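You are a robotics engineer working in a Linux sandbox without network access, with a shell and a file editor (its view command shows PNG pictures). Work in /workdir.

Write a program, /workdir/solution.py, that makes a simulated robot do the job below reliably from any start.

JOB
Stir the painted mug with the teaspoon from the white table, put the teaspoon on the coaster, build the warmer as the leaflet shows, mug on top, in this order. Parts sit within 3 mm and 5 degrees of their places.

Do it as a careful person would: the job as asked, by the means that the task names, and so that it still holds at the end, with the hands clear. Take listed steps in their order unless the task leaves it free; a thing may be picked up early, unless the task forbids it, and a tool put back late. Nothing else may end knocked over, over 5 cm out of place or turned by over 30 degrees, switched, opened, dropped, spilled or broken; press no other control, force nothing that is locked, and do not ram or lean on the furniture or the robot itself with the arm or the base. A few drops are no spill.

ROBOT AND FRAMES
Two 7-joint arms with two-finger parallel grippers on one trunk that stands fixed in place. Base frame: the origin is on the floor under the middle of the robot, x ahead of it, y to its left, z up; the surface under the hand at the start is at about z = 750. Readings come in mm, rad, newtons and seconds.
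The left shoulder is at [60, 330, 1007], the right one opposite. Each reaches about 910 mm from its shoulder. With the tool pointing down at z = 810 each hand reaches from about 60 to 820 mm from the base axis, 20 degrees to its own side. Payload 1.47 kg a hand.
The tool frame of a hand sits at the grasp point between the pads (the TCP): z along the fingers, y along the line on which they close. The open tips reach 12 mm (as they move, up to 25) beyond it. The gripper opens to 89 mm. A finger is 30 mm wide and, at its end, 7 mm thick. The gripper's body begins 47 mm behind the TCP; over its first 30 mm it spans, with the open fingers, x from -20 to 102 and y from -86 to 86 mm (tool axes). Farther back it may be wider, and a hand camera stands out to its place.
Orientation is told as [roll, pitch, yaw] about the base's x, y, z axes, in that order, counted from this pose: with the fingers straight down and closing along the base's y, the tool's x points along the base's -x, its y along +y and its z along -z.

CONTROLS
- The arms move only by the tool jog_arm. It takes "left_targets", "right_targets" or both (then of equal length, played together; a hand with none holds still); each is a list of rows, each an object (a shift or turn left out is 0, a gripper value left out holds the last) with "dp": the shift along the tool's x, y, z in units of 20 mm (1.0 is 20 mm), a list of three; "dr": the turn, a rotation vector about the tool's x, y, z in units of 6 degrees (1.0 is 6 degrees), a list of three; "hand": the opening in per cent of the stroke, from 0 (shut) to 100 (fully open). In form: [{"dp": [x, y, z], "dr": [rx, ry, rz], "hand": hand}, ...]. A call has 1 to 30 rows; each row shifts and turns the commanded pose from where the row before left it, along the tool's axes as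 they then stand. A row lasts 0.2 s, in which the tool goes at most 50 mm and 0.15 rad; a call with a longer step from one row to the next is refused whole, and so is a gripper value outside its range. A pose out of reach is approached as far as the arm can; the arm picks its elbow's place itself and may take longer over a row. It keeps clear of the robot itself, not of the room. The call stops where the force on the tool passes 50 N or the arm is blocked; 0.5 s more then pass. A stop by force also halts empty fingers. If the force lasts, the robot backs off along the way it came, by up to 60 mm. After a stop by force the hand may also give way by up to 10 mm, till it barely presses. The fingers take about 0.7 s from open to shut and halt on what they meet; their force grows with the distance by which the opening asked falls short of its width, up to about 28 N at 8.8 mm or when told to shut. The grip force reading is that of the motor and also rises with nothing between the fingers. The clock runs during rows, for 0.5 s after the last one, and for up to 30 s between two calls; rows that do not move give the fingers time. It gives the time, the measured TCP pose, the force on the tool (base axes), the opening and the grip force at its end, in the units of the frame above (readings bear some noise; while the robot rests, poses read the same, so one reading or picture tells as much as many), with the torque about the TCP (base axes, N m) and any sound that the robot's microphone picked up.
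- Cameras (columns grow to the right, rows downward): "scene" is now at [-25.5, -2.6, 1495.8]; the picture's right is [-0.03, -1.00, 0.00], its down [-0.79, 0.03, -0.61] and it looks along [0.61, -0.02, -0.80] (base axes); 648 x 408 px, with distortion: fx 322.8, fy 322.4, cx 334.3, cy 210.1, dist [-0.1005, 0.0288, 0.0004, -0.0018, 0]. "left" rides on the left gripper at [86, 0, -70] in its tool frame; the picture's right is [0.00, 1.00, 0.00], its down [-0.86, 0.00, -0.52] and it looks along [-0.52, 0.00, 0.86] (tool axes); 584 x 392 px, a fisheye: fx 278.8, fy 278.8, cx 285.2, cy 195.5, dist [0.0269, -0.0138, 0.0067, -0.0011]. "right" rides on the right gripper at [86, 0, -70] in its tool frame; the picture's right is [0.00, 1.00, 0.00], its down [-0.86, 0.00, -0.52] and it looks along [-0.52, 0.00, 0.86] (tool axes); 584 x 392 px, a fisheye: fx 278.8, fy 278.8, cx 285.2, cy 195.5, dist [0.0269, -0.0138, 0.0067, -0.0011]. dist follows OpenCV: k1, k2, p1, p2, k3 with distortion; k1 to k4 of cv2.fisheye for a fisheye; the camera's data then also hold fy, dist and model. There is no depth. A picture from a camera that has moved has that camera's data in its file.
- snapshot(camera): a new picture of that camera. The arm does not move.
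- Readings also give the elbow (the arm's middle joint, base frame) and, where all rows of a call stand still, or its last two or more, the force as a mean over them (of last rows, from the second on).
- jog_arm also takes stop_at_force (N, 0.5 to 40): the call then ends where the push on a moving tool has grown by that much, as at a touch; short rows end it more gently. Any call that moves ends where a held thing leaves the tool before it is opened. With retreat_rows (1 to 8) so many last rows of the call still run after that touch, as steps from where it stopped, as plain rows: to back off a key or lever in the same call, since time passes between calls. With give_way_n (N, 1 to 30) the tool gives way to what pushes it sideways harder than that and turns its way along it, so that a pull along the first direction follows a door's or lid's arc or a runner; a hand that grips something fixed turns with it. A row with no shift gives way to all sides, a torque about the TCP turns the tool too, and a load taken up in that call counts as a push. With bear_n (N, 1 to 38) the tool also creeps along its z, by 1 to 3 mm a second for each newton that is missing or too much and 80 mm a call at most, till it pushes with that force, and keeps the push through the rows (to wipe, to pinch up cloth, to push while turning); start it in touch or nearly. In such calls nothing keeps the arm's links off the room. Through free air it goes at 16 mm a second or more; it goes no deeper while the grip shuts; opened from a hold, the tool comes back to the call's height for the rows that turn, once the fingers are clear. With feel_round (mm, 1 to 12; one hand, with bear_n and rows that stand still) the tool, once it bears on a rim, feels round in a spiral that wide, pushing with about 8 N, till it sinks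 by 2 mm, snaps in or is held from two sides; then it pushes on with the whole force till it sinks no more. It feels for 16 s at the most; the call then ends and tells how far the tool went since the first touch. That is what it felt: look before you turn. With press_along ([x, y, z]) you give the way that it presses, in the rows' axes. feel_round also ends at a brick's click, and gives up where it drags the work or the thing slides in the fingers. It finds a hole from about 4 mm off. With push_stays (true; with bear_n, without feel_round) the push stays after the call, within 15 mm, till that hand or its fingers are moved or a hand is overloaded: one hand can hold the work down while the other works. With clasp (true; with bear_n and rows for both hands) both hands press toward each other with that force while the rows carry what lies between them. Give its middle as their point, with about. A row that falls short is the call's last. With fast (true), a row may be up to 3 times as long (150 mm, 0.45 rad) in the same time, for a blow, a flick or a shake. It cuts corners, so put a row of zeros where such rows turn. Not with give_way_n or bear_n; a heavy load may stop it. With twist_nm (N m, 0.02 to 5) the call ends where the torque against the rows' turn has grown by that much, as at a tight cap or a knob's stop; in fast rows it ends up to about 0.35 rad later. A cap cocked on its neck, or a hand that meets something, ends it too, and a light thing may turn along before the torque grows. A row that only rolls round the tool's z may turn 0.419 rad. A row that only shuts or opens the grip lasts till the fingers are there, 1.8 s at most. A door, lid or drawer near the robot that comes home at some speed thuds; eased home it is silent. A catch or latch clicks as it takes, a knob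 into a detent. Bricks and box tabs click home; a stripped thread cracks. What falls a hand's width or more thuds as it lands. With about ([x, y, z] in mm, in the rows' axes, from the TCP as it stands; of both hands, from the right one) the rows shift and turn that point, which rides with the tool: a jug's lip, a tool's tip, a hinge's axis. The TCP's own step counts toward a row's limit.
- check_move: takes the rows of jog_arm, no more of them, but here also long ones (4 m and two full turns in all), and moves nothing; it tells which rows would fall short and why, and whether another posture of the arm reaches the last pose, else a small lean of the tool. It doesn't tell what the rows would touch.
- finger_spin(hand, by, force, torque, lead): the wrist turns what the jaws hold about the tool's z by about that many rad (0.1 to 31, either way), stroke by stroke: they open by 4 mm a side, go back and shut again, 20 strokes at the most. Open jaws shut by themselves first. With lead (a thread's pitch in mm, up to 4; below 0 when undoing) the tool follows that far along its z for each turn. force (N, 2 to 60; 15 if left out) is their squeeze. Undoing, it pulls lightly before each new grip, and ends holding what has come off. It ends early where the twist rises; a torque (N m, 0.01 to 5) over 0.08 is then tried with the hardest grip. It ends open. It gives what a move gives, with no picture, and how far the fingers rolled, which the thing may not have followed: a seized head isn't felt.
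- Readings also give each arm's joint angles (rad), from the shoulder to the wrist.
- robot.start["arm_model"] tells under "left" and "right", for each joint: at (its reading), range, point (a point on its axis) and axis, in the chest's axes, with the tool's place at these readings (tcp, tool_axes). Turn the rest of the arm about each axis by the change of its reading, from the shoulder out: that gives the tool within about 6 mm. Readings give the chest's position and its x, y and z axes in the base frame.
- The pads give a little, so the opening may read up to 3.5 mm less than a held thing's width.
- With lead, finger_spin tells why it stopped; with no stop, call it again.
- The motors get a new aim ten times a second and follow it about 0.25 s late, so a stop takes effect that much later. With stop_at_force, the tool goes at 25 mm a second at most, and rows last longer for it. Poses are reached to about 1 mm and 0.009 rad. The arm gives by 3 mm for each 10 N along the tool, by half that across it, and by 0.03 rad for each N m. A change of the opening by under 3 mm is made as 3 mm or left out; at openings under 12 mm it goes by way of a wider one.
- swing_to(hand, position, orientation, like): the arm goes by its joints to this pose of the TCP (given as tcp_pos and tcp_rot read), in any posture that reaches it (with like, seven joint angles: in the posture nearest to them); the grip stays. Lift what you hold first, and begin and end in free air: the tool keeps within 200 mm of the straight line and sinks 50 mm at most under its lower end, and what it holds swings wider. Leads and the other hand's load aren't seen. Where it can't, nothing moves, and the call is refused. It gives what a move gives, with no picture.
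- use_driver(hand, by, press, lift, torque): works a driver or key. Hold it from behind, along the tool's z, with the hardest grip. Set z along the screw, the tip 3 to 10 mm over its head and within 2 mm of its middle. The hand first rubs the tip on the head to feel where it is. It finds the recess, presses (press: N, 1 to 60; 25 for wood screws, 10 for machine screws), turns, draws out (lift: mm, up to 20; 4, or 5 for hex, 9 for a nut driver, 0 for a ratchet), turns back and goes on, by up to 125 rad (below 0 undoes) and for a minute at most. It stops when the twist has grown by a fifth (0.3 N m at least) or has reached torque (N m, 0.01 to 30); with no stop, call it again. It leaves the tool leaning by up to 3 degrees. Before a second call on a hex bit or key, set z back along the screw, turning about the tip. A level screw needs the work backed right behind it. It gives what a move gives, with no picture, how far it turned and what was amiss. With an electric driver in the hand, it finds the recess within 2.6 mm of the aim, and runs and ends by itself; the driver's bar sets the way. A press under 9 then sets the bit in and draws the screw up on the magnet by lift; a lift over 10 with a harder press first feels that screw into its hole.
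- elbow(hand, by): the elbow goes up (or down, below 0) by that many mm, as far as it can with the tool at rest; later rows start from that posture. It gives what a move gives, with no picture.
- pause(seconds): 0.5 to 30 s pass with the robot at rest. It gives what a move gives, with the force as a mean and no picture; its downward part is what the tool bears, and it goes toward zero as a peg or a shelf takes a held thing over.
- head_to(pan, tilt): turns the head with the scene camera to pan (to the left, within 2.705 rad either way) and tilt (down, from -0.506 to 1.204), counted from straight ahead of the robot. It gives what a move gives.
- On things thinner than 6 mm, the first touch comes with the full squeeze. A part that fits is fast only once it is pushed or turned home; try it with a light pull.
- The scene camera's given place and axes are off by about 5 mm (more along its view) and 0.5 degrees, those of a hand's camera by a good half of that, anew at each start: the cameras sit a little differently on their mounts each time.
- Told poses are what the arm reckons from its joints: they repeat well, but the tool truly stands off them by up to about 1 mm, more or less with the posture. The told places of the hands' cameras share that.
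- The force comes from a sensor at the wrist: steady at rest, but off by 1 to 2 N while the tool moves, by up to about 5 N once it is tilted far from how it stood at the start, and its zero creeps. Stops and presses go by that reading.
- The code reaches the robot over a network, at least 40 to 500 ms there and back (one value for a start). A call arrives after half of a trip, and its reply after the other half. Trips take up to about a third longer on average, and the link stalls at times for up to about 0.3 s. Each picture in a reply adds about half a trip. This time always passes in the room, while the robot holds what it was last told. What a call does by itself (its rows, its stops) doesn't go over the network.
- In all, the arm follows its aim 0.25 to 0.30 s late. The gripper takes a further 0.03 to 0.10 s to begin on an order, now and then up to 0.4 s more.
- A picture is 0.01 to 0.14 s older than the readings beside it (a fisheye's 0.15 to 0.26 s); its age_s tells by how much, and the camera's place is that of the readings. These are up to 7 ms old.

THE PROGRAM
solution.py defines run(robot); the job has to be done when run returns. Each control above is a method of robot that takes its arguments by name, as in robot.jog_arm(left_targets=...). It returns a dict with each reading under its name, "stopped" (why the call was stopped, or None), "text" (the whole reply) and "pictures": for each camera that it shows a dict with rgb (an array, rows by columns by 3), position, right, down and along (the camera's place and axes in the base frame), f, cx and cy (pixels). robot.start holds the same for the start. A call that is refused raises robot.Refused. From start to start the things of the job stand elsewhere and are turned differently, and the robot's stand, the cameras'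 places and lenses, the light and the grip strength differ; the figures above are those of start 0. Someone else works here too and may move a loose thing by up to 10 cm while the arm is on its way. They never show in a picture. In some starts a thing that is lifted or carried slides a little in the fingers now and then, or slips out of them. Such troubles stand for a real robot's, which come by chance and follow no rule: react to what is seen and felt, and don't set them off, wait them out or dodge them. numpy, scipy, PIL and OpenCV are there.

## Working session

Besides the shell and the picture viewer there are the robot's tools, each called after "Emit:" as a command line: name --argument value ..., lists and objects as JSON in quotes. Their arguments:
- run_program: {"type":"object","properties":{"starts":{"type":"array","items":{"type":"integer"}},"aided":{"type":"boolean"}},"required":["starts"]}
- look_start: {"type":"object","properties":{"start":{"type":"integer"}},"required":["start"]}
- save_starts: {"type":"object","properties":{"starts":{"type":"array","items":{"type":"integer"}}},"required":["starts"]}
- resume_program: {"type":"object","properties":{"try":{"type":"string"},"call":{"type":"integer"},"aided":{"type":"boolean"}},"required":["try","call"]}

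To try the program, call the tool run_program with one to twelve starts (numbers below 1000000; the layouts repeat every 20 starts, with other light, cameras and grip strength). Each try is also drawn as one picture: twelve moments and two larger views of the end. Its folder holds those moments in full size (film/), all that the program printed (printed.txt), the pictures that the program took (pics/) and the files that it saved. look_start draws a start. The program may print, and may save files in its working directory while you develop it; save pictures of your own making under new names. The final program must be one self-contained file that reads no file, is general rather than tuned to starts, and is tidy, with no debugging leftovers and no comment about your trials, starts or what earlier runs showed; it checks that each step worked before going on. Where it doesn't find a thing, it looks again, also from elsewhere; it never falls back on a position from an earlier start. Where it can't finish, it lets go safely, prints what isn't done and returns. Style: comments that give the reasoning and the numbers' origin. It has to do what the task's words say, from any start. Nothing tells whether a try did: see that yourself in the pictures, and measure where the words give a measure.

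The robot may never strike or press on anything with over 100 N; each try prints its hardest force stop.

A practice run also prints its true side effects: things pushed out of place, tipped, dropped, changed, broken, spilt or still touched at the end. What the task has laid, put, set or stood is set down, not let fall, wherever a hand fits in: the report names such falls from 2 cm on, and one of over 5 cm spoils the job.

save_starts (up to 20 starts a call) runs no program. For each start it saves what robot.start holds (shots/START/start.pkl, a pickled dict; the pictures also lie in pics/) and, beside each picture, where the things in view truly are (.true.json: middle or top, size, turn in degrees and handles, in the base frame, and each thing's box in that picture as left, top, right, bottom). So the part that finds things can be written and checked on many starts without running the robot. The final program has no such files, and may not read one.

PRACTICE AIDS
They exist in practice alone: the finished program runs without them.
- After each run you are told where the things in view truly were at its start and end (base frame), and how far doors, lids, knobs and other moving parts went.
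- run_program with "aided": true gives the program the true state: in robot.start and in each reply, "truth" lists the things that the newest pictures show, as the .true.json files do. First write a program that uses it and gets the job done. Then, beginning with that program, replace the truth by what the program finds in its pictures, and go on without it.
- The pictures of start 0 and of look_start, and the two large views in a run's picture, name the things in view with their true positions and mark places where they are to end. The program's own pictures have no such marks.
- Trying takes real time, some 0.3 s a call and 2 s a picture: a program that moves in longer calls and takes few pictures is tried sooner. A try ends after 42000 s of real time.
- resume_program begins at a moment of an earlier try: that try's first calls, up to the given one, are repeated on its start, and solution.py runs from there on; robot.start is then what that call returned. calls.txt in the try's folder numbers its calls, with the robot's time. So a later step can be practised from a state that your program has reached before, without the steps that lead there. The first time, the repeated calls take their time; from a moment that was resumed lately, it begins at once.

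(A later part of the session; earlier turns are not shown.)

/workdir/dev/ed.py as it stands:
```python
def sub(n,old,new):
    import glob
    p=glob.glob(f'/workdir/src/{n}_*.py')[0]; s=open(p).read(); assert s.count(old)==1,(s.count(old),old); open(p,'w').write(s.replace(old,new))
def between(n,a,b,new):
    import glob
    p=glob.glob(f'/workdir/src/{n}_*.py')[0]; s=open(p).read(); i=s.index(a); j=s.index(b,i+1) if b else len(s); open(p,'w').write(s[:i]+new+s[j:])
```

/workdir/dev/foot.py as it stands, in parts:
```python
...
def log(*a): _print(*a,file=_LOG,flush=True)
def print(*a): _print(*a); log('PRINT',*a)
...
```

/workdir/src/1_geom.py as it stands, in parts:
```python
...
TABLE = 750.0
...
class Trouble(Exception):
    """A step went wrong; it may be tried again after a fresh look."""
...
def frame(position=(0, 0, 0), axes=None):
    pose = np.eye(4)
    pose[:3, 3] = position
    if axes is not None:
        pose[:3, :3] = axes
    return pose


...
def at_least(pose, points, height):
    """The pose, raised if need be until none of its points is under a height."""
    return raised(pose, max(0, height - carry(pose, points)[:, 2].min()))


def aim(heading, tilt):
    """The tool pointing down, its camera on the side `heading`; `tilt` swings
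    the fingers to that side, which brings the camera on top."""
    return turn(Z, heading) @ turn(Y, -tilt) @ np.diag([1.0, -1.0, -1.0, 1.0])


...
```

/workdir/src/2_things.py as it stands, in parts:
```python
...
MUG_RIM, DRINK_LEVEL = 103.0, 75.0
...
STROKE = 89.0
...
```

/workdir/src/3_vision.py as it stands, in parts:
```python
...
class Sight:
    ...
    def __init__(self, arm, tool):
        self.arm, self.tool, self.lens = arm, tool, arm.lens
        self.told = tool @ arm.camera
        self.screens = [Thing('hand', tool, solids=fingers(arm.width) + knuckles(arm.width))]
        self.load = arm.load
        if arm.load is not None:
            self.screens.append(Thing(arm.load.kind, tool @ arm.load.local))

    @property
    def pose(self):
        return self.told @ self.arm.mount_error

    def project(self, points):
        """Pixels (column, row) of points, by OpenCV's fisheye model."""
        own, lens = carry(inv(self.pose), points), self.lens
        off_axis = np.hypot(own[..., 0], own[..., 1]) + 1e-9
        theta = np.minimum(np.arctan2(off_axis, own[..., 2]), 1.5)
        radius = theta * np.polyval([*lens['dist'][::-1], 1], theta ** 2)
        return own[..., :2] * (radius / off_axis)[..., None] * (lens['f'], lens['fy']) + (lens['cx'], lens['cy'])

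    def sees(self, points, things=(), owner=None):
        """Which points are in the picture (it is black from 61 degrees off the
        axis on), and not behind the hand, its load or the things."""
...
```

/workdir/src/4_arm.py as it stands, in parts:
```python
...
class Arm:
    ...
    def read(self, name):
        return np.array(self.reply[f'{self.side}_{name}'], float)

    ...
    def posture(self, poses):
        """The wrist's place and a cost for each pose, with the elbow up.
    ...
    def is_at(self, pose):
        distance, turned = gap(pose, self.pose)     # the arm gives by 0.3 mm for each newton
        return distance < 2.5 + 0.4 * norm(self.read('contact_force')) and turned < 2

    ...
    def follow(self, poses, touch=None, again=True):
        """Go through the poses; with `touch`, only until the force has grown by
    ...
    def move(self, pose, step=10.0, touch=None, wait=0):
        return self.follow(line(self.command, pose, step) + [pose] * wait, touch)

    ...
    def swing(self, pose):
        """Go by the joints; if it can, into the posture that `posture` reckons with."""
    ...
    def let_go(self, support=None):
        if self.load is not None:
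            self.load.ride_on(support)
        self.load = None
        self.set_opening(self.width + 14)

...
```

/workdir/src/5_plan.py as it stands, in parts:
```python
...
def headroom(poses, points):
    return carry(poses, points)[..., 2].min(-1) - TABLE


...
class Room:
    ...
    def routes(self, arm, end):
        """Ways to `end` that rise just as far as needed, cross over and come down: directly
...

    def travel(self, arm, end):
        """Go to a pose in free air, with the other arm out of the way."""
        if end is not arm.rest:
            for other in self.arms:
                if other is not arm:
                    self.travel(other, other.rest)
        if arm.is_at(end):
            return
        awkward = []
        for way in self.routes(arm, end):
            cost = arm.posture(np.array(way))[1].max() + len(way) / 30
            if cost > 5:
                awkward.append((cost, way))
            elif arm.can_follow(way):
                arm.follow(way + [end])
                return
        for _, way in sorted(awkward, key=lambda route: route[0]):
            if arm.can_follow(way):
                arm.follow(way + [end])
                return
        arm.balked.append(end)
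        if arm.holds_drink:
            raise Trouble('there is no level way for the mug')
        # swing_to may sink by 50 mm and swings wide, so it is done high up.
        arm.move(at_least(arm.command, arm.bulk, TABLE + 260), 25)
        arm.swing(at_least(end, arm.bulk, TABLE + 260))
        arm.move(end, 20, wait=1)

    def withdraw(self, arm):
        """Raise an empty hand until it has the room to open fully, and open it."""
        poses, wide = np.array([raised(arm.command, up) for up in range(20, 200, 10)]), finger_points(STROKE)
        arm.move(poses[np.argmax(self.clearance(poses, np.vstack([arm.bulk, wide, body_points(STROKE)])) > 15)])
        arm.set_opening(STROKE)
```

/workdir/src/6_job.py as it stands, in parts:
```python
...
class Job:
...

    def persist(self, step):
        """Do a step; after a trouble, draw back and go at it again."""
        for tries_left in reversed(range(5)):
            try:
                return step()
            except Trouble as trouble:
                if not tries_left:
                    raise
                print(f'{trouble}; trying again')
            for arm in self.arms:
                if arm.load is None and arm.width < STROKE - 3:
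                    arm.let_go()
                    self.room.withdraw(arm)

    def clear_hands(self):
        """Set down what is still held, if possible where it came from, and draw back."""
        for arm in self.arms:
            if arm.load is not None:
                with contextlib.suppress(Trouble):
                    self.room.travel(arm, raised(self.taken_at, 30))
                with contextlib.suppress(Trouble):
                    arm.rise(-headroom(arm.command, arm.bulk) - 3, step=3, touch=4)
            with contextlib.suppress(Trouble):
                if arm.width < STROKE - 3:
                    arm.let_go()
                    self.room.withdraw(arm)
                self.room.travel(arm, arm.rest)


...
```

```bash
cd /workdir && cat dev/build.sh dev/foot.py dev/vt.py dev/inject.py dev/dropset.py dev/short.py dev/ed.py dev/L dev/M; ls runs | tail -30
```

```text
#!/bin/bash
# build.sh final | build.sh dev [extra python files or 'code' ...]
cd /workdir; cat src/*.py > solution.py
[ "$1" = final ] && exit
cat dev/foot.py >> solution.py; shift
for x in "$@"; do if [ -f "$x" ]; then cat "$x"; else echo "$x"; fi >> solution.py; done


# ======== dev only: logging (truth, where given, is only logged, never used)
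import pickle, time, traceback, sys
np.set_printoptions(precision=1,suppress=True,linewidth=250)
_LOG=open('log.txt','w'); _T0=time.time(); _SHOTS=[]; _J=[]; _TRUTH=[[]]
_NAMES={'teaspoon':'teaspoon','mug':'painted mug','coaster':'coaster','base':'warmer base','board':'warmer board','tea light':'tea light','leg':'warmer leg','grate':'warmer grate'}
_MID={'teaspoon':(0,0,7),'mug':(18.5,0,51.5),'coaster':(0,0,3),'base':(0,0,9),'board':(0,0,12),'tea light':(0,0,11),'leg':(0,0,35),'grate':(0,0,9)}
_print=print
def log(*a): _print(*a,file=_LOG,flush=True)
def print(*a): _print(*a); log('PRINT',*a)
def _vs(th):
    c=[t for t in _TRUTH[0] if t['name']==_NAMES[th.kind]]
    if not c: return ''
    mid=carry(th.pose,_MID[th.kind]); t=min(c,key=lambda t:norm(t['centre']-mid)); d=mid-t['centre']
    n={'base':4,'grate':4,'board':4,'mug':1,'teaspoon':1}.get(th.kind)
    return f"{'ERR' if norm(d)>3.5 else 'err'} {d} tilt {angle(th.pose[:3,2],Z):.0f}/{t['tilt']}"+(f" dyaw {wrap((bearing(th.pose[:3,0])-t['yaw'])*n)/n:.1f}" if n else '')
def _wrap(owner,name):
    def deco(f):
        old=owner[name] if isinstance(owner,dict) else getattr(owner,name)
        new=lambda *a,**k:f(old,*a,**k)
        owner.__setitem__(name,new) if isinstance(owner,dict) else setattr(owner,name,new)
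    return deco
_N=[0]
@_wrap(Arm,'call')
def _(old,s,control,**k):
    _N[0]+=1
    try: r=old(s,control,**k)
    except Trouble as e: log('   .',_N[0],'REFUSED',str(e)[:200]); raise
    if control=='check_move':
        if 'fall short' in r['text']: log('   .',_N[0],'check',r['text'][r['text'].find('('):][:150])
    elif control=='snapshot':
        _TRUTH[0]=r.get('truth',[]); f=sys._getframe(); tags=[]
        while f: tags.append(f.f_code.co_name); th=f.f_locals.get('thing') if f.f_code.co_name in('inspect','last_look') else None; tags+=[_J[0].things.index(th)] if th else []; f=f.f_back
        tags=[t for t in tags if isinstance(t,int) or t in('survey','inspect','last_look','take','bring','put','place','stir')]
        _SHOTS.append(dict(n=_N[0],side=s.side,tool=s.pose,width=s.width,truth=_TRUTH[0],tag='survey' if tags[:1]==['survey'] else tags,pic={a:b for a,b in r['pictures'][s.side].items() if a!='rgb'},load=s.load and (s.load.kind,s.load.local.copy()),things=[(t.kind,t.pose.copy(),t is s.load) for t in _J[0].things]))
        log('   .',_N[0],'snap',len(_SHOTS)-1,tags)
    else:
        g=lambda n:np.array(r[f'{s.side}_{n}']); P=frame(g('tcp_pos'),Rotation.from_euler('xyz',g('tcp_rot')).as_matrix()@FINGERS_DOWN)
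        extra=[l.split('; the commanded')[0].replace('the force on the tool changed by as much as was asked','touch')[:140] for l in r['text'].split('\n') if not l.startswith(('left','right','chest','head','time_s'))]
        log('   .',_N[0],f'{time.time()-_T0:.0f}',r['time_s'],s.side[0],len(k.get(s.side+'_targets',[])) or control,P[:3,3],'h',round(heading_of(P)),'t',round(90-angle(P[:3,0],Z)),'F',g('contact_force'),'w',g('width'),'j',np.degrees(g('joint angles'))[2:].round().astype(int),*extra)
    return r
@_wrap(globals(),'locate')
def _(old,th,views,things,guesses=()):
    was=th.pose; t0=time.time(); _SC.clear(); ok=old(th,views,things,guesses); d=gap(was,th.pose)
    log('LOC' if ok else 'MISS',th.kind,len(views),'views',len(guesses),'guesses','first %.2f best %.2f'%(_SC[0],max(_SC)),'share %.2f'%views[-1].share(th,things),th.place,'moved %.1f %.1f'%d,_vs(th),'%.1fs'%(time.time()-t0)); return ok
_SC=[]
@_wrap(globals(),'fit')
def _(old,*a): s=old(*a); _SC.append(s); return s
@_wrap(globals(),'check_grip')
def _(old,v):
    if v.load is None or v.load.kind in('teaspoon','tea light'): return v.load and log('held',v.load.kind,_vs(v.load))
    was=v.load.pose; _SC.clear(); old(v); d=gap(was,v.load.pose)
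    log('SLID' if d[0]>.01 else 'grip',v.load.kind,'%.2f %.2f'%(_SC[0],max(_SC[1:])),v.load.place-was[:3,3],'%.1f'%d[1],_vs(v.load))
@_wrap(globals(),'fit_load')
def _(old,v,spread,*a):
    sc,P=old(v,spread,*a)
    if not a: log('aim %.2f'%sc,carry(turn(Z,-heading_of(v.tool)),P[:3,3]-v.load.place),'%.1f'%gap(P,v.load.pose)[1])
    return sc,P
_SHORT=False
@_wrap(globals(),'is_even')
def _(old,v,m): r=old(v,m); log('EVEN',r,_J[0].turns); return r or _SHORT
@_wrap(Room,'plan')
def _(old,s,th,goals):
    t0=time.time(); a,g=old(s,th,goals); G=th.pose@g; log('PLAN',th.kind,a.side,round(heading_of(G)),round(90-angle(G[:3,0],Z)),'%.1fs'%(time.time()-t0)); return a,g
@_wrap(Job,'__init__')
def _(old,s,robot): _J[:]=[s]; old(s,robot)
@_wrap(Job,'put')
def _(old,s,arm,goal):
    n=len(_SHOTS); k=arm.load.kind; r=old(s,arm,goal); log('PUT',k,len(_SHOTS)-n-1); return r
@_wrap(globals(),'run')
def _(old,robot):
    try: old(robot); log('END')
    except Exception: log(traceback.format_exc()); raise
    finally: pickle.dump(_SHOTS,open('shots.pkl','wb'))
# offline vision test helpers (exec it)
import sys,time,glob; sys.path.insert(0,'/workdir/dev')
from data import *
for _f in sorted(glob.glob('/workdir/src/*.py')): exec(compile(open(_f).read(),_f,'exec'))
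np.set_printoptions(precision=2,suppress=True,linewidth=200)
MID={'teaspoon':(0,0,7),'mug':(18.5,0,51.5),'coaster':(0,0,3),'base':(0,0,9),'board':(0,0,12),'tea light':(0,0,11),'leg':(0,0,35),'grate':(0,0,9)}
class FakeArm:
    def __init__(s): s.mount_error=np.eye(4); s.load=None
    calibrate=Arm.calibrate
    def view(s,sh,load='auto'):
        if isinstance(load,str): load=sh['load'] and Thing(sh['load'][0],sh['load'][1].copy(),Thing('hand',sh['tool'],solids=[0]))
        p=pic(sh); s.lens=p; s.pose=sh['tool']; s.width=sh['width']; s.camera=inv(s.pose)@camera_pose(p); s.load=load
        v=View(s,p); v.raw=p['rgb']; v.name=sh['name']; return v
def true_pose(kind,t):
    c=np.array(t['centre']);yaw=t['yaw']+(90 if kind in('grate','board') else 0)
    return frame(c)@turn(Z,yaw)@frame(-np.array(MID[kind]))
def true_things(sh):
    out=[]
    for k,n in NAMES.items():
        for t in sh['truth']:
            if t['name']==n: th=Thing(k,true_pose(k,t)); th.tilt=t['tilt']; th.centre=np.array(t['centre']); out.append(th)
    return out
def truth_of(sh,th):
    c=[t for t in true_things(sh) if t.kind==th.kind]
    return min(c,key=lambda t:norm(t.centre-carry(th.pose,MID[th.kind]))) if c else None
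def believed(sh):
    """(things except the load, the thing looked at)"""
    T=[Thing(k,p.copy()) for k,p,_ in sh['things']]; i=[t for t in sh['tag'] if isinstance(t,int)]
    return [t for t,x in zip(T,sh['things']) if not x[2]],T[i[0]] if i else None
def draw(v,things,others=(),size=360,zoom=None,text='',dot=10):
    U=[v.project(v.edges(t,others)[0]) for t in things]; u=np.vstack(U)
    b=np.vstack([u]+([] if len(u)>20 else [v.project(carry(t.pose,t.skin)) for t in things]))
    c=(b.min(0)+b.max(0))/2; z=zoom or size/(np.ptp(b,axis=0).max()*1.15+16)
    M=np.array([[z,0,size/2-z*c[0]],[0,z,size/2-z*c[1]]]); im=cv2.warpAffine(np.clip(v.rgb**.8*200,0,255).astype(np.uint8),M,(size,size),flags=cv2.INTER_CUBIC)
    for p in u@M[:,:2].T+M[:,2]: cv2.circle(im,tuple(np.rint(p*16).astype(int)),dot,(0,255,0),-1,cv2.LINE_AA,4)
    im=label(im,v.name); cv2.putText(im,text,(2,24),0,.38,(255,0,0),1); return im
def vec(P): return np.r_[P[:3,3],Rotation.from_matrix(P[:3,:3]).as_rotvec(degrees=True)]
def load_run(d):
    sh=shots(d); arms={}
    for side in('left','right'):
        a=arms[side]=FakeArm(); a.calibrate([a.view(s) for s in sh if s['side']==side and s['tag']=='survey'][:3])
    return sh,arms
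# practice only: let the load go at some row of the next travel (_DROP[0] = share of the way)
_DROP=[None]; _RNG=[]
@_wrap(Job,'__init__')
def _(old,s,robot): old(s,robot); _RNG[:]=[np.random.default_rng(int(robot.start['pictures']['left']['rgb'].sum()))]
@_wrap(Arm,'jog')
def _(old,s,poses,touch=None,**more):
    if _DROP[0] is None or s.load is None or len(poses)<9 or touch: return old(s,poses,touch,**more)
    k=int(_DROP[0]*(len(poses)-2)); _DROP[0]=None; poses=poses[:k+4]; rows=s.rows(poses); rows[s.side+'_targets'][k]['hand']=(s.width+4)/.89
    log('INJECT',s.load.kind,k); s.reply=s.call('jog_arm',**rows); s.command=poses[-1]; s.set_opening(0); log('DID NOT FALL'); return False
def _steps(s):
    yield lambda:s.survey(s.on_table)
    def drop(th,goal):
        arm=s.take(th,[goal]); _DROP[0]=_RNG[0].uniform(.05,1)**1.3
        try: s.bring(arm,goal,60); arm.let_go()
        except Trouble as e: log(e)
        _DROP[0]=None; arm.let_go(); s.room.withdraw(arm); th.pose=at_rest(th,th.pose,s.things); thing=th; views=[]; near=arm.command
        def inspect(thing): views.append(arm.look()); _SHOTS[-1]['tag'].append('dropped')
        for _ in range(3): s.room.travel(arm,s.room.vantage(arm,th,near,views)); inspect(th)
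        c=[t for x in _SHOTS[-3:] for t in x['truth'] if t['name']==_NAMES[th.kind] and all(o is th or o.kind!=th.kind or norm(carry(o.pose,_MID[o.kind])-t['centre'])>6 for o in s.things)]
        log('DROPPED',th.kind,th.place,c and (c[0]['centre'],c[0]['tilt']))
        th.pose=frame(c[0]['centre'])@turn(Z,c[0]['yaw'])@turn(Y,90*(c[0]['tilt']>45 and th.kind=='leg'))@frame(-np.array(_MID[th.kind])) if c else shift(z=-1000)
    seat=lambda x,y:Goal(s.base,[shift(x,y,4)@turn(Z,h) for h in HEADINGS],[s.base])
    for th,g in [(s.spoon,s.lay),(s.light,seat(0,0))]+[(l,seat(*k)) for l,k in zip(s.legs,SOCKETS)]+[(s.grate,Goal(s.base,[shift(z=66)@turn(Z,h) for h in(0,90,180,270)]))]:
        yield functools.partial(drop,th,g)
Job.steps=_steps
STIR_TURNS=1; _SHORT=True; spokes_=spokes; spokes=lambda n: spokes_(1 if n==6 else n)
def sub(n,old,new):
    import glob
    p=glob.glob(f'/workdir/src/{n}_*.py')[0]; s=open(p).read(); assert s.count(old)==1,(s.count(old),old); open(p,'w').write(s.replace(old,new))
def between(n,a,b,new):
    import glob
    p=glob.glob(f'/workdir/src/{n}_*.py')[0]; s=open(p).read(); i=s.index(a); j=s.index(b,i+1) if b else len(s); open(p,'w').write(s[:i]+new+s[j:])
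#!/bin/bash
sed 's/  */ /g; s/\[ /[/g; s/ \]/]/g; s/stopped in row \([0-9]*\) ([a-z]* hand):/@\1/; s/ [0-9]* views [0-9]* guesses//; s/ [0-9.]*s$//' /workdir/runs/$1_start$2/log.txt
#!/bin/bash
# compact log without joints, times and snaps
/workdir/dev/L $1 $2 | sed 's/ j \[[^]]*\]//; s/ \. \([0-9]*\) [0-9]* [0-9.]* / \1 /; s/first [0-9.]* best //; s/ F \[[^]]*\]//' | grep -v ' snap '
012_start0
013_start100
013_start101
013_start103
013_start105
013_start109
013_start111
013_start112
013_start114
014_start109
015_start109
016_start100
016_start101
016_start102
016_start103
016_start104
016_start105
016_start106
016_start107
016_start108
016_start109
016_start112
016_start114
017_start110
017_start111
017_start113
017_start115
017_start116
017_start117
017_start118
```

```bash
cd /workdir && cat dev/data.py; for s in 110 111 113 115 116 117 118; do echo == $s; dev/M 017 $s | grep -E 'INJECT|DROPPED|PRINT|DID NOT|MISS|ERR' | cut -c1-170; done
```

```text
import pickle,glob,os,cv2,numpy as np
NAMES={'teaspoon':'teaspoon','mug':'painted mug','coaster':'coaster','base':'warmer base','board':'warmer board','tea light':'tea light','leg':'warmer leg','grate':'warmer grate'}
def runs(pat=('009_*','010_*')): return [d for p in pat for d in sorted(glob.glob('/workdir/runs/'+p))]
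def shots(d):
    sh=pickle.load(open(d+'/shots.pkl','rb'))
    fs=[f for f in sorted(glob.glob(d+'/pics/*.png')) if 'scene' not in f and '/000_' not in f]
    for s,f in zip(sh,fs): s['file']=f; s['name']=d.split('/')[-1].replace('start','')+'/'+os.path.basename(f)[:5]
    return sh[:len(fs)]
def pic(s): return dict(s['pic'],rgb=cv2.imread(s['file'])[...,::-1].copy())
def tile(ims,cols,out='/workdir/view/a.png'):
    H=max(i.shape[0] for i in ims);W=max(i.shape[1] for i in ims)
    ims=[cv2.copyMakeBorder(i,0,H-i.shape[0],0,W-i.shape[1],0) for i in ims]
    while len(ims)%cols: ims.append(np.zeros_like(ims[0]))
    cv2.imwrite(out,np.vstack([np.hstack(ims[i:i+cols]) for i in range(0,len(ims),cols)])[...,::-1])
def label(im,t): im=np.ascontiguousarray(im); cv2.putText(im,t,(2,11),0,.38,(255,255,0),1); return im
== 110
MISS teaspoon 0.00 share 1.00 [400.7 -254.4 748.9] moved 0.0 0.0 ERR [96.7 -24.6 -1.1] tilt 1/0 dyaw -4.2
PRINT the teaspoon seems to have been moved; trying again
INJECT teaspoon 3
DROPPED teaspoon [392.4 -342.3 751.9] ([332.0, -256.0, 757.0], 0)
INJECT tea light 7
DROPPED tea light [565. -42.5 750.4] ([565.0, 22.0, 761.0], 0)
INJECT leg 18
DROPPED leg [609.1 -97.3 754.] ([661.0, -56.0, 756.0], 90)
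INJECT leg 23
DROPPED leg [577.9 -230.5 754.5] ([653.0, -253.0, 769.0], 111)
PRINT the right arm fell short; trying again
PRINT Stopped: the right arm fell short. Not done: leg 2, leg 3, leg 4, the grate, the mug on top.
== 111
PRINT the teaspoon slipped out of the fingers; trying again
INJECT teaspoon 1
DROPPED teaspoon [627.3 -105. 750.4] ([651.0, -108.0, 757.0], 0)
INJECT tea light 8
DROPPED tea light [585.3 113.3 750.3] ([523.0, 239.0, 761.0], 180)
INJECT leg 2
DROPPED leg [567.6 198.8 753.3] ([592.0, 311.0, 793.0], 0)
INJECT leg 7
DROPPED leg [572.9 176.1 753.5] ([589.0, 215.0, 760.0], 98)
INJECT leg 20
DROPPED leg [560.4 74.8 753.5] ([614.0, 76.0, 756.0], 90)
INJECT leg 2
DROPPED leg [631.6 261.3 761.] ([631.0, 346.0, 793.0], 0)
INJECT grate 0
DROPPED grate [724.6 305.2 759.] ([725.0, 309.0, 775.0], 0)
== 113
LOC base 0.83 share 1.00 [701.5 -154.1 749.4] moved 1891.1 36.4 ERR [3.5 0.9 -0.6] tilt 0/0 dyaw 0.4
LOC coaster 0.88 share 1.00 [601. -355.7 749.1] moved 1883.4 0.0 ERR [4. -0.7 -0.9] tilt 0/0
LOC teaspoon 0.78 share 0.39 [461.1 -209.6 748.6] moved 1820.5 171.2 ERR [3.1 1.4 -1.4] tilt 0/0 dyaw 1.2
PRINT the teaspoon slipped out of the fingers; trying again
INJECT teaspoon 16
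DROPPED teaspoon [525.6 -409.6 750.4] ([527.0, -376.0, 757.0], 18)
INJECT tea light 6
DROPPED tea light [642.1 -29.9 750.9] ([584.0, -33.0, 761.0], 0)
PRINT the right arm fell short; trying again
PRINT Stopped: the right arm fell short. Not done: the tea light, leg 1, leg 2, leg 3, leg 4, the grate, the mug on top.
== 115
LOC teaspoon 0.74 share 1.00 [634.6 -174. 751.5] moved 1871.1 12.6 ERR [-2.5 1.9 1.5] tilt 1/0 dyaw -0.5
LOC teaspoon 0.75 share 1.00 [634.5 -174.6 751.8] moved 0.7 0.3 ERR [-2.7 1.4 1.8] tilt 2/0 dyaw -0.5
INJECT teaspoon 6
DROPPED teaspoon [578.4 -266.5 756.8] ([602.0, -224.0, 757.0], 13)
INJECT tea light 19
DROPPED tea light [610.6 29.1 750.1] ([642.0, 35.0, 761.0], 180)
INJECT leg 2
DROPPED leg [560.7 224.5 760.9] ([541.0, 261.0, 793.0], 0)
INJECT leg 4
DROPPED leg [549.3 188.6 752.2] ([324.0, 164.0, 756.0], 90)
INJECT leg 2
DROPPED leg [567. 216.7 761.8] ([580.0, 261.0, 793.0], 0)
INJECT leg 0
DROPPED leg [568.7 308.9 777.7] ([580.0, 296.0, 793.0], 0)
INJECT grate 2
DROPPED grate [684. 179.6 761.5] ([675.0, 252.0, 775.0], 0)
== 116
INJECT teaspoon 16
DROPPED teaspoon [546.3 -375.2 750.4] ([530.0, -274.0, 757.0], 18)
INJECT tea light 1
DROPPED tea light [558.9 143.2 758.1] ([565.0, 168.0, 769.0], 0)
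INJECT leg 6
DROPPED leg [587.2 48.4 752.6] ([595.0, 158.0, 764.0], 90)
INJECT leg 0
DROPPED leg [541.2 190.8 767.9] ([542.0, 248.0, 793.0], 0)
INJECT leg 9
DROPPED leg [539.4 72. 753.3] ([547.0, 76.0, 756.0], 90)
INJECT leg 6
DROPPED leg [531.5 17.3 752.5] ([505.0, 110.0, 756.0], 90)
INJECT grate 2
DROPPED grate [640.6 108.4 757.4] ([670.0, 185.0, 775.0], 0)
== 117
INJECT teaspoon 6
DROPPED teaspoon [420.3 -21.2 751.8] ([443.0, -93.0, 757.0], 13)
INJECT tea light 17
DROPPED tea light [643.7 -95.7 766.4] ([611.0, -77.0, 761.0], 180)
INJECT leg 12
DROPPED leg [593. -30. 753.9] ([646.0, 1.0, 756.0], 90)
INJECT leg 7
DROPPED leg [569.6 13.1 753.8] ([638.0, 40.0, 756.0], 90)
INJECT leg 10
DROPPED leg [609.5 -32.1 752.6] ([630.0, -11.0, 756.0], 90)
INJECT leg 14
DROPPED leg [648.1 -62.1 752.6] ([705.0, -37.0, 756.0], 90)
INJECT grate 13
DROPPED grate [608.7 -100.3 763.] ([645.0, -34.0, 792.0], 39)
== 118
LOC teaspoon 0.71 share 1.00 [347.5 -11.7 751.1] moved 1.6 0.8 ERR [0.5 -3.7 1.1] tilt 0/0 dyaw -0.1
INJECT teaspoon 11
DROPPED teaspoon [515.2 -147.6 751.1] ([469.0, -130.0, 757.0], 18)
INJECT tea light 17
DROPPED tea light [530.2 -49.9 768.1] ([606.0, -80.0, 761.0], 0)
INJECT leg 3
DROPPED leg [507. 287.8 761.4] ([492.0, 310.0, 793.0], 0)
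INJECT leg 15
DROPPED leg [507.8 179.9 752.6] ([495.0, 188.0, 756.0], 90)
INJECT leg 1
DROPPED leg [520.6 298.1 776.6] ([533.0, 310.0, 793.0], 0)
INJECT leg 17
DROPPED leg [425.1 54.5 753.3] ([510.0, 105.0, 756.0], 90)
INJECT grate 19
DROPPED grate [554. -61.5 770.9] ([560.0, -35.0, 780.0], 2)
```

```bash
cd /workdir; dev/L 017 110 | tail -32 | cut -c1-260; echo; dev/L 017 113 | tail -32 | cut -c1-260
```

```text
 . 166 check (row 2: joint 1 at its end (1 is at the shoulder); short by 21.0 mm and 0.035 rad; another posture of the arm reaches the last pose)
 . 167 check (row 2: joint 1 at its end (1 is at the shoulder); short by 20.0 mm and 0.035 rad; another posture of the arm reaches the last pose)
 . 168 check (row 7: joint 1 at its end (1 is at the shoulder); short by 6.0 mm and 0.035 rad; another posture of the arm reaches the last pose)
 . 169 check (row 10: joint 1 at its end (1 is at the shoulder); short by 8.0 mm and 0.035 rad; another posture of the arm reaches the last pose)
 . 170 check (row 9: joint 7 at its end (1 is at the shoulder); short by 8.0 mm and 0.297 rad; another posture of the arm reaches the last pose)
 . 171 check (row 7: joint 1 at its end (1 is at the shoulder); short by 7.0 mm and 0.367 rad; another posture of the arm reaches the last pose)
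 . 172 check (row 14: joint 1, 7 at its end (1 is at the shoulder); short by 9.0 mm and 0.262 rad; another posture of the arm reaches the last pose)
 . 173 check (row 11: joint 7 at its end (1 is at the shoulder); short by 7.0 mm and 0.332 rad; another posture of the arm reaches the last pose)
 . 174 check (row 7: joint 7 at its end (1 is at the shoulder); short by 4.0 mm and 0.175 rad; another posture of the arm reaches the last pose)
 . 175 check (row 11: joint 1, 7 at its end (1 is at the shoulder); short by 12.0 mm and 0.297 rad; another posture of the arm reaches the last pose)
 . 176 check (row 7: joint 7 at its end (1 is at the shoulder); short by 11.0 mm and 0.419 rad; another posture of the arm reaches the last pose)
 . 177 check (row 13: joint 1, 7 at its end (1 is at the shoulder); short by 5.0 mm and 0.122 rad; another posture of the arm reaches the last pose)
 . 178 424 310.9 r 5 [581.2 24.8 985.4] h 90 t 0 F [-0.1 -0.2 -0.3] w 24.3 j [-93 64 -63 99 -28]
 . 179 426 312.6 r 4 [581.4 24.4 985.3] h 90 t 0 F [-0.1 0.1 -0.2] w 24.3 j [-94 64 -63 99 -29]
 . 180 427 313.8 r elbow [581.5 24.4 985.3] h 90 t 0 F [-0.1 -0.2 -0.1] w 24.3 j [-94 64 -63 99 -29]
 . 181 429 315.3 r 4 [580.2 24.4 992.2] h 90 t 0 F [-0.1 -0.1 -0.1] w 24.3 j [-93 64 -63 99 -29]
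 . 182 431 317.1 r 4 [580.3 24.4 992.2] h 89 t 0 F [-0.3 -0.1 -0.1] w 24.3 j [-93 64 -63 99 -29]
PRINT the right arm fell short; trying again
 . 183 432 318.4 r 1 [580.3 24.4 992.2] h 89 t 0 F [-0.3 0.2 -0.1] w 38.3 j [-93 64 -63 99 -29]
 . 184 433 319.5 r 2 [580.8 23.1 996.8] h 89 t 0 F [-0.3 -0.2 -0.2] w 38.3 j [-93 63 -62 100 -29]
 . 185 435 321.4 r 4 [580.8 23.1 996.6] h 89 t 0 F [-0.3 -0.1 -0.3] w 38.3 j [-93 63 -62 100 -29]
 . 186 436 322.6 r elbow [580.8 23.1 996.6] h 89 t 0 F [-0.2 -0.1 -0.4] w 38.3 j [-93 63 -62 100 -29]
 . 187 437 323.7 r 3 [580.8 23. 999.6] h 90 t 0 F [-0.3 -0.2 -0.2] w 38.3 j [-93 63 -62 100 -29]
 . 188 439 325.4 r 4 [580.9 22.9 999.5] h 89 t 0 F [-0.2 -0.1 -0.2] w 38.3 j [-93 63 -62 100 -29]
PRINT Stopped: the right arm fell short. Not done: leg 2, leg 3, leg 4, the grate, the mug on top.
 . 189 440 326.8 r 1 [580.9 22.9 999.5] h 89 t 0 F [-0.1 0. -0.1] w 52.4 j [-93 63 -62 100 -29]
 . 190 441 328.0 r 2 [581.2 21.1 1003.1] h 89 t 1 F [0. -0.2 -0.4] w 52.4 j [-93 63 -62 100 -29]
 . 191 443 329.7 r 4 [581. 21.3 1003.] h 89 t 1 F [-0.3 0.3 -0.4] w 52.4 j [-93 63 -62 100 -29]
 . 192 445 331.1 r elbow [581. 21.4 1003.] h 89 t 1 F [-0.4 0.1 -0.4] w 52.4 j [-93 63 -62 100 -29]
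 . 193 446 332.3 r 3 [581.9 21.4 1004.9] h 89 t 1 F [-0.3 0.2 -0.3] w 52.4 j [-93 63 -62 100 -29]
 . 194 447 334.1 r 4 [581.9 21.4 1004.9] h 89 t 1 F [-0.3 -0.2 -0.3] w 52.4 j [-93 63 -62 100 -29]
END

 . 108 check (row 2: joint 1 at its end (1 is at the shoulder); short by 36.0 mm and 0.105 rad; another posture of the arm reaches the last pose)
 . 109 check (row 2: joint 1 at its end (1 is at the shoulder); short by 5.0 mm and 0.017 rad; another posture of the arm reaches the last pose)
 . 110 check (row 6: joint 1 at its end (1 is at the shoulder); short by 24.0 mm and 0.07 rad; another posture of the arm reaches the last pose)
 . 111 check (row 8: joint 1 at its end (1 is at the shoulder); short by 4.0 mm and 0.017 rad; another posture of the arm reaches the last pose)
 . 112 check (row 11: joint 7 at its end (1 is at the shoulder); short by 2.0 mm and 0.087 rad; another posture of the arm reaches the last pose)
 . 113 check (row 10: joint 7 at its end (1 is at the shoulder); short by 10.0 mm and 0.419 rad; another posture of the arm reaches the last pose)
 . 114 check (row 12: joint 1, 7 at its end (1 is at the shoulder); short by 3.0 mm and 0.087 rad; another posture of the arm reaches the last pose)
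 . 115 check (row 8: joint 7 at its end (1 is at the shoulder); short by 8.0 mm and 0.314 rad; another posture of the arm reaches the last pose)
 . 116 check (row 11: joint 1 at its end (1 is at the shoulder); short by 4.0 mm and 0.087 rad; another posture of the arm reaches the last pose)
 . 117 check (row 11: joint 1, 7 at its end (1 is at the shoulder); short by 17.0 mm and 0.401 rad; another posture of the arm reaches the last pose)
 . 118 check (row 8: joint 7 at its end (1 is at the shoulder); short by 13.0 mm and 0.541 rad; another posture of the arm reaches the last pose)
 . 119 check (row 6: joint 1 at its end (1 is at the shoulder); short by 6.0 mm and 0.332 rad; another posture of the arm reaches the last pose)
 . 120 274 194.1 r 5 [574. 28.1 996.4] h 75 t 0 F [0.3 0.2 0.1] w 24.8 j [-94 65 -61 99 -14]
 . 121 275 195.7 r 4 [573.9 28.3 996.3] h 75 t 0 F [0.2 0.2 0.1] w 24.8 j [-94 65 -61 99 -14]
 . 122 277 196.9 r elbow [573.9 28.3 996.3] h 75 t 0 F [0.2 0.3 0.] w 24.8 j [-94 65 -61 99 -14]
 . 123 279 198.3 r 4 [573.6 27.6 998.2] h 75 t 0 F [0.3 0.5 0.1] w 24.8 j [-94 65 -61 100 -14]
 . 124 280 200.0 r 4 [573.8 27.6 998.] h 75 t 0 F [0.3 0.5 0.] w 24.8 j [-94 64 -61 100 -14]
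PRINT the right arm fell short; trying again
 . 125 282 201.2 r 1 [573.8 27.6 998.1] h 75 t 0 F [0.3 0.4 0.] w 38.8 j [-94 64 -61 100 -14]
 . 126 283 202.3 r 2 [573.8 26.7 1001.2] h 75 t 0 F [0. 0.4 -0.5] w 38.8 j [-94 64 -61 100 -14]
 . 127 285 203.9 r 4 [573.9 26.6 1001.3] h 75 t 0 F [0.1 0.3 -0.1] w 38.8 j [-94 64 -61 100 -14]
 . 128 286 205.1 r elbow [573.9 26.6 1001.3] h 75 t 0 F [0.2 0.2 -0.1] w 38.8 j [-94 64 -61 100 -14]
 . 129 287 206.2 r 3 [574.6 26.1 1004.5] h 75 t 1 F [-0.1 0.5 0.] w 38.8 j [-93 64 -61 100 -14]
 . 130 289 207.8 r 4 [574.8 26. 1004.4] h 75 t 1 F [-0.2 0.4 -0.1] w 38.8 j [-93 64 -61 100 -14]
PRINT Stopped: the right arm fell short. Not done: the tea light, leg 1, leg 2, leg 3, leg 4, the grate, the mug on top.
 . 131 290 209.1 r 1 [574.7 26. 1004.4] h 75 t 1 F [0. 0.4 0.] w 52.8 j [-93 64 -61 100 -14]
 . 132 292 210.1 r 2 [574.7 24.8 1007.5] h 75 t 1 F [0.1 0.1 0.2] w 52.8 j [-93 64 -61 100 -14]
 . 133 293 211.8 r 4 [574.7 24.9 1007.5] h 75 t 1 F [0.2 0.2 0.2] w 52.8 j [-93 64 -61 100 -14]
 . 134 294 213.0 r elbow [574.7 24.9 1007.5] h 75 t 1 F [0.3 0.2 0.1] w 52.8 j [-93 64 -61 100 -14]
 . 135 295 214.0 r 3 [574.7 24.9 1009.6] h 75 t 1 F [0.2 0.4 0.1] w 52.8 j [-91 63 -63 101 -13]
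 . 136 297 215.7 r 4 [574.6 25.1 1009.6] h 75 t 1 F [0.2 0.1 0.2] w 52.8 j [-91 63 -63 101 -13]
END
```

```bash
cd /workdir && python3 -c "
import pickle,numpy as np
np.set_printoptions(precision=2,suppress=True,linewidth=200)
s=pickle.load(open('shots/0/start.pkl','rb'))
m=s['arm_model']
for side in m:
    print(side, {k:v for k,v in m[side].items() if k!='joints'} if isinstance(m[side],dict) else m[side])
    if isinstance(m[side],dict):
      for j in m[side].get('joints',[]): print(j)
print([k for k in s])
"; dev/L 017 113 | grep -v check | tail -42 | head -22 | cut -c1-200;  dev/L 017 110 | grep -v check | tail -42 | head -22 | cut -c1-200
```

```text
left {'at': [1.50325, -0.6079, -0.80791, 1.91166, -0.42691, 1.66871, -2.3918], 'range': [[-3.05433, 3.05433], [-2.02458, 2.05949], [-3.05433, 3.05433], [-0.05236, 3.15905], [-3.05433, 3.05433], [-1.65806, 3.10669], [-3.05433, 3.05433]], 'point': [[60.0, 330.0, 0.0], [60.0, 330.0, 0.0], [48.7, 497.0, 240.5], [88.6, 469.8, 261.2], [355.0, 265.9, 364.8], [355.0, 265.9, 364.8], [410.6, 214.0, 267.8]], 'axis': [[0.0, 0.0, -1.0], [0.9977, 0.0674, 0.0], [0.0385, -0.5699, -0.8208], [0.6494, 0.6385, -0.4129], [-0.7286, 0.6779, -0.0976], [0.6812, 0.7321, -0.0009], [0.0006, 0.0006, 1.0]], 'slides': [False, False, False, False, False, False, False], 'tcp': [410.5, 213.9, 118.0], 'tool_axes': [[-1.0, -0.0003, 0.0006], [-0.0003, 1.0, -0.0006], [-0.0006, -0.0006, -1.0]]}
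right {'at': [1.00985, -0.30927, -0.32812, 1.72857, -0.09913, 1.70571, -2.45865], 'range': [[-3.05433, 3.05433], [-2.02458, 2.05949], [-3.05433, 3.05433], [-0.05236, 3.15905], [-3.05433, 3.05433], [-1.65806, 3.10669], [-3.05433, 3.05433]], 'point': [[60.0, -330.0, 0.0], [60.0, -330.0, 0.0], [12.6, -405.5, 279.1], [52.1, -374.4, 294.2], [312.2, -172.8, 416.8], [312.2, -172.8, 416.8], [371.1, -124.8, 319.8]], 'axis': [[0.0, 0.0, 1.0], [-0.8468, 0.532, 0.0], [-0.1619, -0.2577, 0.9526], [-0.6382, 0.7636, 0.0981], [0.7687, 0.6252, 0.1348], [-0.631, 0.7758, -0.0001], [0.0002, 0.0001, -1.0]], 'slides': [False, False, False, False, False, False, False], 'tcp': [371.2, -124.8, 170.0], 'tool_axes': [[-1.0, 0.0001, -0.0002], [0.0001, 1.0, 0.0001], [0.0002, 0.0001, -1.0]]}
['stopped', 'text', 'time_s', 'left_tcp_pos', 'left_tcp_rot', 'left_contact_force', 'left_torque', 'left_width', 'left_finger_force', 'left_joint angles', 'left_elbow', 'right_tcp_pos', 'right_tcp_rot', 'right_contact_force', 'right_torque', 'right_width', 'right_finger_force', 'right_joint angles', 'right_elbow', 'chest position', 'chest axes', 'head pan, tilt', 'pictures', 'arm_model']
 . 87 218 154.4 r 1 [629.5 50.7 793.1] h 75 t 28 F [0.3 -0.1 0.1] w 37.6 j [-130 91 -34 31 -31]
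 . 88 221 156.2 r 5 [628.7 51.5 814.7] h 75 t 28 F [0.2 0.3 -0.4] w 37.6 j [-128 91 -33 33 -31]
INJECT tea light 6
 . 90 227 160.2 r 10 [643.2 -29.3 846.5] h 22 t 20 F [0.6 0.3 -0.4] w 41.2 j [-129 98 -55 40 40]
 . 91 229 161.6 r 1 [643.3 -29.2 846.3] h 21 t 20 F [0.3 0.2 -0.1] w 0.0 j [-129 98 -55 40 40]
the tea light slipped out of the fingers
 . 92 230 162.9 r 1 [643.3 -29.3 846.2] h 21 t 20 F [0.2 0.2 -0.2] w 14.0 j [-129 98 -55 40 40]
 . 93 233 164.6 r 4 [643.2 -28.9 887.] h 21 t 20 F [0.3 0.4 0.] w 14.0 j [-125 97 -52 44 37]
 . 94 234 166.3 r 1 [643.4 -28.8 886.8] h 21 t 20 F [0.4 0.4 0.] w 88.8 j [-125 97 -52 44 37]
 . 96 237 168.8 r 5 [590.5 -48.7 875.6] h 21 t 12 F [0.2 0.2 -0.2] w 88.8 j [-120 104 -46 50 36]
 . 97 snap 18 ['inspect', 4]
 . 99 242 173.1 r 12 [480.8 -4.3 916.7] h -9 t 48 F [0.2 0.3 -0.1] w 88.8 j [-107 129 -84 55 118]
 . 100 snap 19 ['inspect', 4]
 . 102 251 180.7 r 28 [617.9 -189.2 917.1] h 81 t 48 F [0. -0.4 -0.1] w 88.8 j [-88 110 -51 54 -49]
 . 103 snap 20 ['inspect', 4]
DROPPED tea light [642.1 -29.9 750.9] ([584.0, -33.0, 761.0], 0)
PLAN leg right 90 12
 . 105 256 185.0 r 11 [573.6 29.2 929.3] h 75 t 0 F [0.1 0.3 -0.1] w 88.8 j [-106 75 -54 85 -14]
 . 106 snap 21 ['inspect', 6, 'take']
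LOC board first 0.91 best 0.91 share 0.43 [681.3 106.1 750.7] moved 1.4 0.1 err [1.3 1.1 0.7] tilt 0/0 dyaw 0.2
LOC leg first 0.85 best 0.85 share 1.00 [593.1 111.4 758.7] moved 0.4 0.0 err [1.1 0.4 0.7] tilt 0/0
 . 107 263 187.5 r 1 [573.4 29.3 929.2] h 75 t 0 F [0. 0.2 -0.2] w 24.8 j [-106 75 -54 85 -14]
 . 145 356 264.7 r 1 [538. 148.4 811.6] h -16 t 36 F [-1.2 0.3 0.9] w 11.9 j [-34 89 -15 37 84]
 . 146 360 266.7 r 5 [537.6 148.2 833.7] h -16 t 36 F [-1.1 0.2 -0.2] w 11.9 j [-35 89 -15 39 83]
INJECT leg 23
 . 148 376 276.1 r 27 [608.8 -241.1 868.5] h -24 t 12 F [-0.7 -0.1 0.] w 15.7 j [-38 116 9 39 29] heard: thud
 . 149 377 277.4 r 1 [608.8 -241.1 868.7] h -24 t 12 F [-0.3 0. 0.3] w 0.0 j [-38 116 9 39 29]
the leg slipped out of the fingers
 . 150 378 278.7 r 1 [608.8 -241. 868.7] h -24 t 12 F [-0.4 0. 0.2] w 14.0 j [-38 116 9 39 29]
 . 151 380 280.8 r 6 [608.6 -241.3 928.6] h -24 t 12 F [-0.6 0.2 0.] w 14.0 j [-40 112 4 47 32]
 . 152 382 282.5 r 1 [608.8 -241. 928.3] h -24 t 12 F [-0.6 -0.2 -0.2] w 88.8 j [-40 112 4 47 32]
 . 154 385 285.1 r 5 [581.4 -229.8 936.9] h -24 t 0 F [-0.3 -0.2 0.] w 88.8 j [-37 105 11 62 27]
 . 155 snap 26 ['inspect', 7]
 . 157 391 289.6 r 12 [472.1 -135.9 920.] h -38 t 48 F [-1.4 0.7 2.] w 88.8 j [-23 135 -61 58 123]
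 . 158 snap 27 ['inspect', 7]
 . 160 399 296.2 r 22 [597.1 -239.5 993.5] h 51 t 0 F [-0.5 0. -0.2] w 88.8 j [-112 94 -27 76 -24]
 . 161 snap 28 ['inspect', 7]
DROPPED leg [577.9 -230.5 754.5] ([653.0, -253.0, 769.0], 111)
PLAN leg right 90 12
 . 163 408 301.2 r 13 [581.1 25.2 928.9] h 90 t 0 F [-0.5 -0.3 0.1] w 88.8 j [-113 73 -48 83 -32]
 . 164 snap 29 ['inspect', 8, 'take']
LOC board first 0.82 best 0.82 share 0.43 [628.7 105.8 750.5] moved 0.2 0.6 err [-0.3 0.8 0.5] tilt 0/0 dyaw 0.5
LOC leg first 0.89 best 0.89 share 1.00 [580.6 111.2 758.5] moved 0.2 0.0 err [-0.4 0.2 0.5] tilt 0/0
 . 165 412 303.6 r 1 [581. 25.2 929.3] h 90 t 0 F [-0.6 -0.2 -0.2] w 24.3 j [-113 73 -48 83 -32]
```

```bash
cd /workdir && ls runs/017_start113; head -5 runs/017_start113/calls.txt | cut -c1-200; cat > /tmp/j3.py <<'E'
import re,glob,sys
for d in sorted(glob.glob('/workdir/runs/01[367]_*')):
    J={'l':[],'r':[]}; ch=0; sw=0;rf=0
    for l in open(d+'/log.txt'):
        m=re.search(r' ([lr]) \S+ \[.* j \[([^\]]*)\]',l)
        if m: J[m[1]].append([int(x) for x in m[2].split()])
        ch+='joint 1' in l; sw+=' swing_to ' in l; rf+='REFUSED' in l
    print(d[-12:],{k:(min(j[0] for j in v),max(j[0] for j in v)) for k,v in J.items() if v},'j1checks',ch,'swing',sw,'refused',rf)
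E
python3 /tmp/j3.py; grep -h REFUSED runs/0*/log.txt | cut -c1-260 | sort | uniq -c | sort -rn | head -8
```

```text
calls.txt
film
film.png
log.txt
pics
printed.txt
shots.pkl
solution.py
1 0.4 s check_move
2 7.2 s jog_arm
3 7.5 s check_move
4 14.3 s jog_arm
5 14.6 s snapshot
013_start100 {'l': (-30, 146), 'r': (-30, 39)} j1checks 0 swing 0 refused 0
013_start101 {'l': (-164, 32), 'r': (-44, 59)} j1checks 0 swing 0 refused 0
013_start103 {'l': (-26, 76), 'r': (-48, 44)} j1checks 0 swing 0 refused 0
013_start105 {'l': (-17, 50), 'r': (-54, 56)} j1checks 0 swing 0 refused 0
013_start109 {'l': (-11, 69), 'r': (-56, 153)} j1checks 0 swing 0 refused 0
013_start111 {'l': (-51, 102), 'r': (-48, 38)} j1checks 0 swing 0 refused 0
013_start112 {'l': (-24, 138), 'r': (-57, 38)} j1checks 0 swing 0 refused 0
013_start114 {'l': (-58, 67), 'r': (-154, 31)} j1checks 0 swing 0 refused 0
016_start100 {'l': (-28, 152), 'r': (-30, 155)} j1checks 0 swing 0 refused 0
016_start101 {'l': (-138, 31), 'r': (-59, 65)} j1checks 0 swing 0 refused 0
016_start102 {'l': (-24, 152), 'r': (-19, 50)} j1checks 0 swing 0 refused 0
016_start103 {'l': (-59, 37), 'r': (-45, 40)} j1checks 0 swing 0 refused 0
016_start104 {'l': (-9, 73), 'r': (-45, 153)} j1checks 0 swing 0 refused 0
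016_start105 {'l': (-17, 46), 'r': (-55, 15)} j1checks 0 swing 0 refused 0
016_start106 {'l': (-12, 159), 'r': (-105, 30)} j1checks 0 swing 0 refused 0
016_start107 {'l': (-23, 39), 'r': (-58, 27)} j1checks 0 swing 0 refused 0
016_start108 {'l': (-38, 122), 'r': (-24, 49)} j1checks 0 swing 0 refused 0
016_start109 {'l': (-11, 55), 'r': (-54, 30)} j1checks 0 swing 0 refused 0
016_start112 {'l': (-47, 43), 'r': (-59, 48)} j1checks 0 swing 0 refused 0
016_start114 {'l': (-57, 21), 'r': (-72, 169)} j1checks 0 swing 0 refused 0
017_start110 {'l': (-14, 47), 'r': (-124, 17)} j1checks 20 swing 1 refused 0
017_start111 {'l': (-20, 130), 'r': (-45, 37)} j1checks 0 swing 0 refused 0
017_start113 {'l': (-11, 49), 'r': (-133, 6)} j1checks 8 swing 0 refused 0
017_start115 {'l': (-25, 151), 'r': (-94, 32)} j1checks 0 swing 0 refused 0
017_start116 {'l': (-37, 32), 'r': (-67, 138)} j1checks 0 swing 0 refused 0
017_start117 {'l': (-59, 47), 'r': (-51, 26)} j1checks 0 swing 0 refused 0
017_start118 {'l': (-24, 156), 'r': (-24, 129)} j1checks 0 swing 0 refused 0
```

```bash
cd /workdir && cat > /tmp/ed1.py <<'E'
exec(open('/workdir/dev/ed.py').read())
between(5,'    def travel(self, arm, end):','    def withdraw(self','''    def go(self, arm, end):
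        """Take the first easy route that the arm can follow, else the least awkward. Tells whether there was one."""
        def by_ease():
            awkward = []
            for way in self.routes(arm, end):
                cost = arm.posture(np.array(way))[1].max() + len(way) / 30
                if cost > 5:
                    awkward.append((cost, way))
                else:
                    yield way
            yield from (way for _, way in sorted(awkward, key=lambda route: route[0]))

        if not arm.is_at(end):
            way = next(filter(arm.can_follow, by_ease()), None)
            if way is None:
                return False
            arm.follow(way + [end])
        return True

    def retire(self, arm):
        """Bring an arm to its rest and unwind it. swing_to may sink and swing wide, so it is done high up."""
        rest = at_least(arm.rest, arm.bulk, TABLE + 300)
        if not self.go(arm, rest):
            with contextlib.suppress(Trouble):
                arm.move(at_least(arm.command, arm.bulk, TABLE + 300), 25)
            if headroom(arm.command, arm.bulk) < MUG_RIM + 70:
                raise Trouble(f'the {arm.side} arm is stuck')
            arm.swing(rest)
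        elif arm.is_wound:
            with contextlib.suppress(Trouble):
                arm.swing(rest)

    def travel(self, arm, end):
        """Go to a pose in free air, with the other arm out of the way."""
        for other in self.arms:
            if other is not arm:
                self.retire(other)
        if arm.is_wound and arm.load is None:
            self.retire(arm)
        if self.go(arm, end):
            return
        if not arm.holds_drink:
            self.retire(arm)
        if not self.go(arm, end):
            arm.balked.append(end)
            raise Trouble(f'the {arm.side} arm finds no way')

''')
sub(4,'''    @property
    def bulk(self):''','''    @property
    def is_wound(self):
        """As the upper arm passes the vertical, joints 1 and 3 may turn against each other, up to their stops."""
        return abs(self.read('joint angles')[2]) > np.pi / 2

    @property
    def bulk(self):''')
sub(6,'''                self.room.travel(arm, arm.rest)''','''                self.room.retire(arm)''')
between(6,'    def persist(self, step):','    def clear_hands','''    def persist(self, step):
        """Do a step; after a trouble, draw back and go at it again."""
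        for tries_left in reversed(range(6)):
            try:
                for arm in self.arms:
                    if arm.load is None and arm.width < STROKE - 3:
                        arm.let_go()
                        self.room.withdraw(arm)
                return step()
            except Trouble as trouble:
                if not tries_left:
                    raise
                print(f'{trouble}; trying again')

''')
E
python3 /tmp/ed1.py; sed -i "s/np.degrees(g('joint angles'))\[2:\]/np.degrees(g('joint angles'))/" dev/foot.py
cat > /tmp/t1.py <<'E'
def _steps(s):
    def t():
        a=s.arms[1]; s.room.area=ConvexHull([(x,y) for x in(-100,800) for y in(-780,780)]); P=a.pose
        s.room.retire(a); s.room.retire(s.arms[0]); s.arms[0].swing(s.arms[0].rest)
        s.room.travel(a,P)
        for p,h,t in[((590,-48,900),21,12),((480,-4,930),-9,48),((618,-189,930),81,48),((573,29,930),75,0),((472,-135,930),-38,48),((597,-239,993),51,0),((581,25,930),90,0),((400,-300,930),0,0),((700,-100,930),0,30)]:
            s.room.travel(a,frame(p)@aim(h,t))
    yield t
Job.steps=_steps
E
dev/build.sh dev /tmp/t1.py
```

```text
(no output)
```

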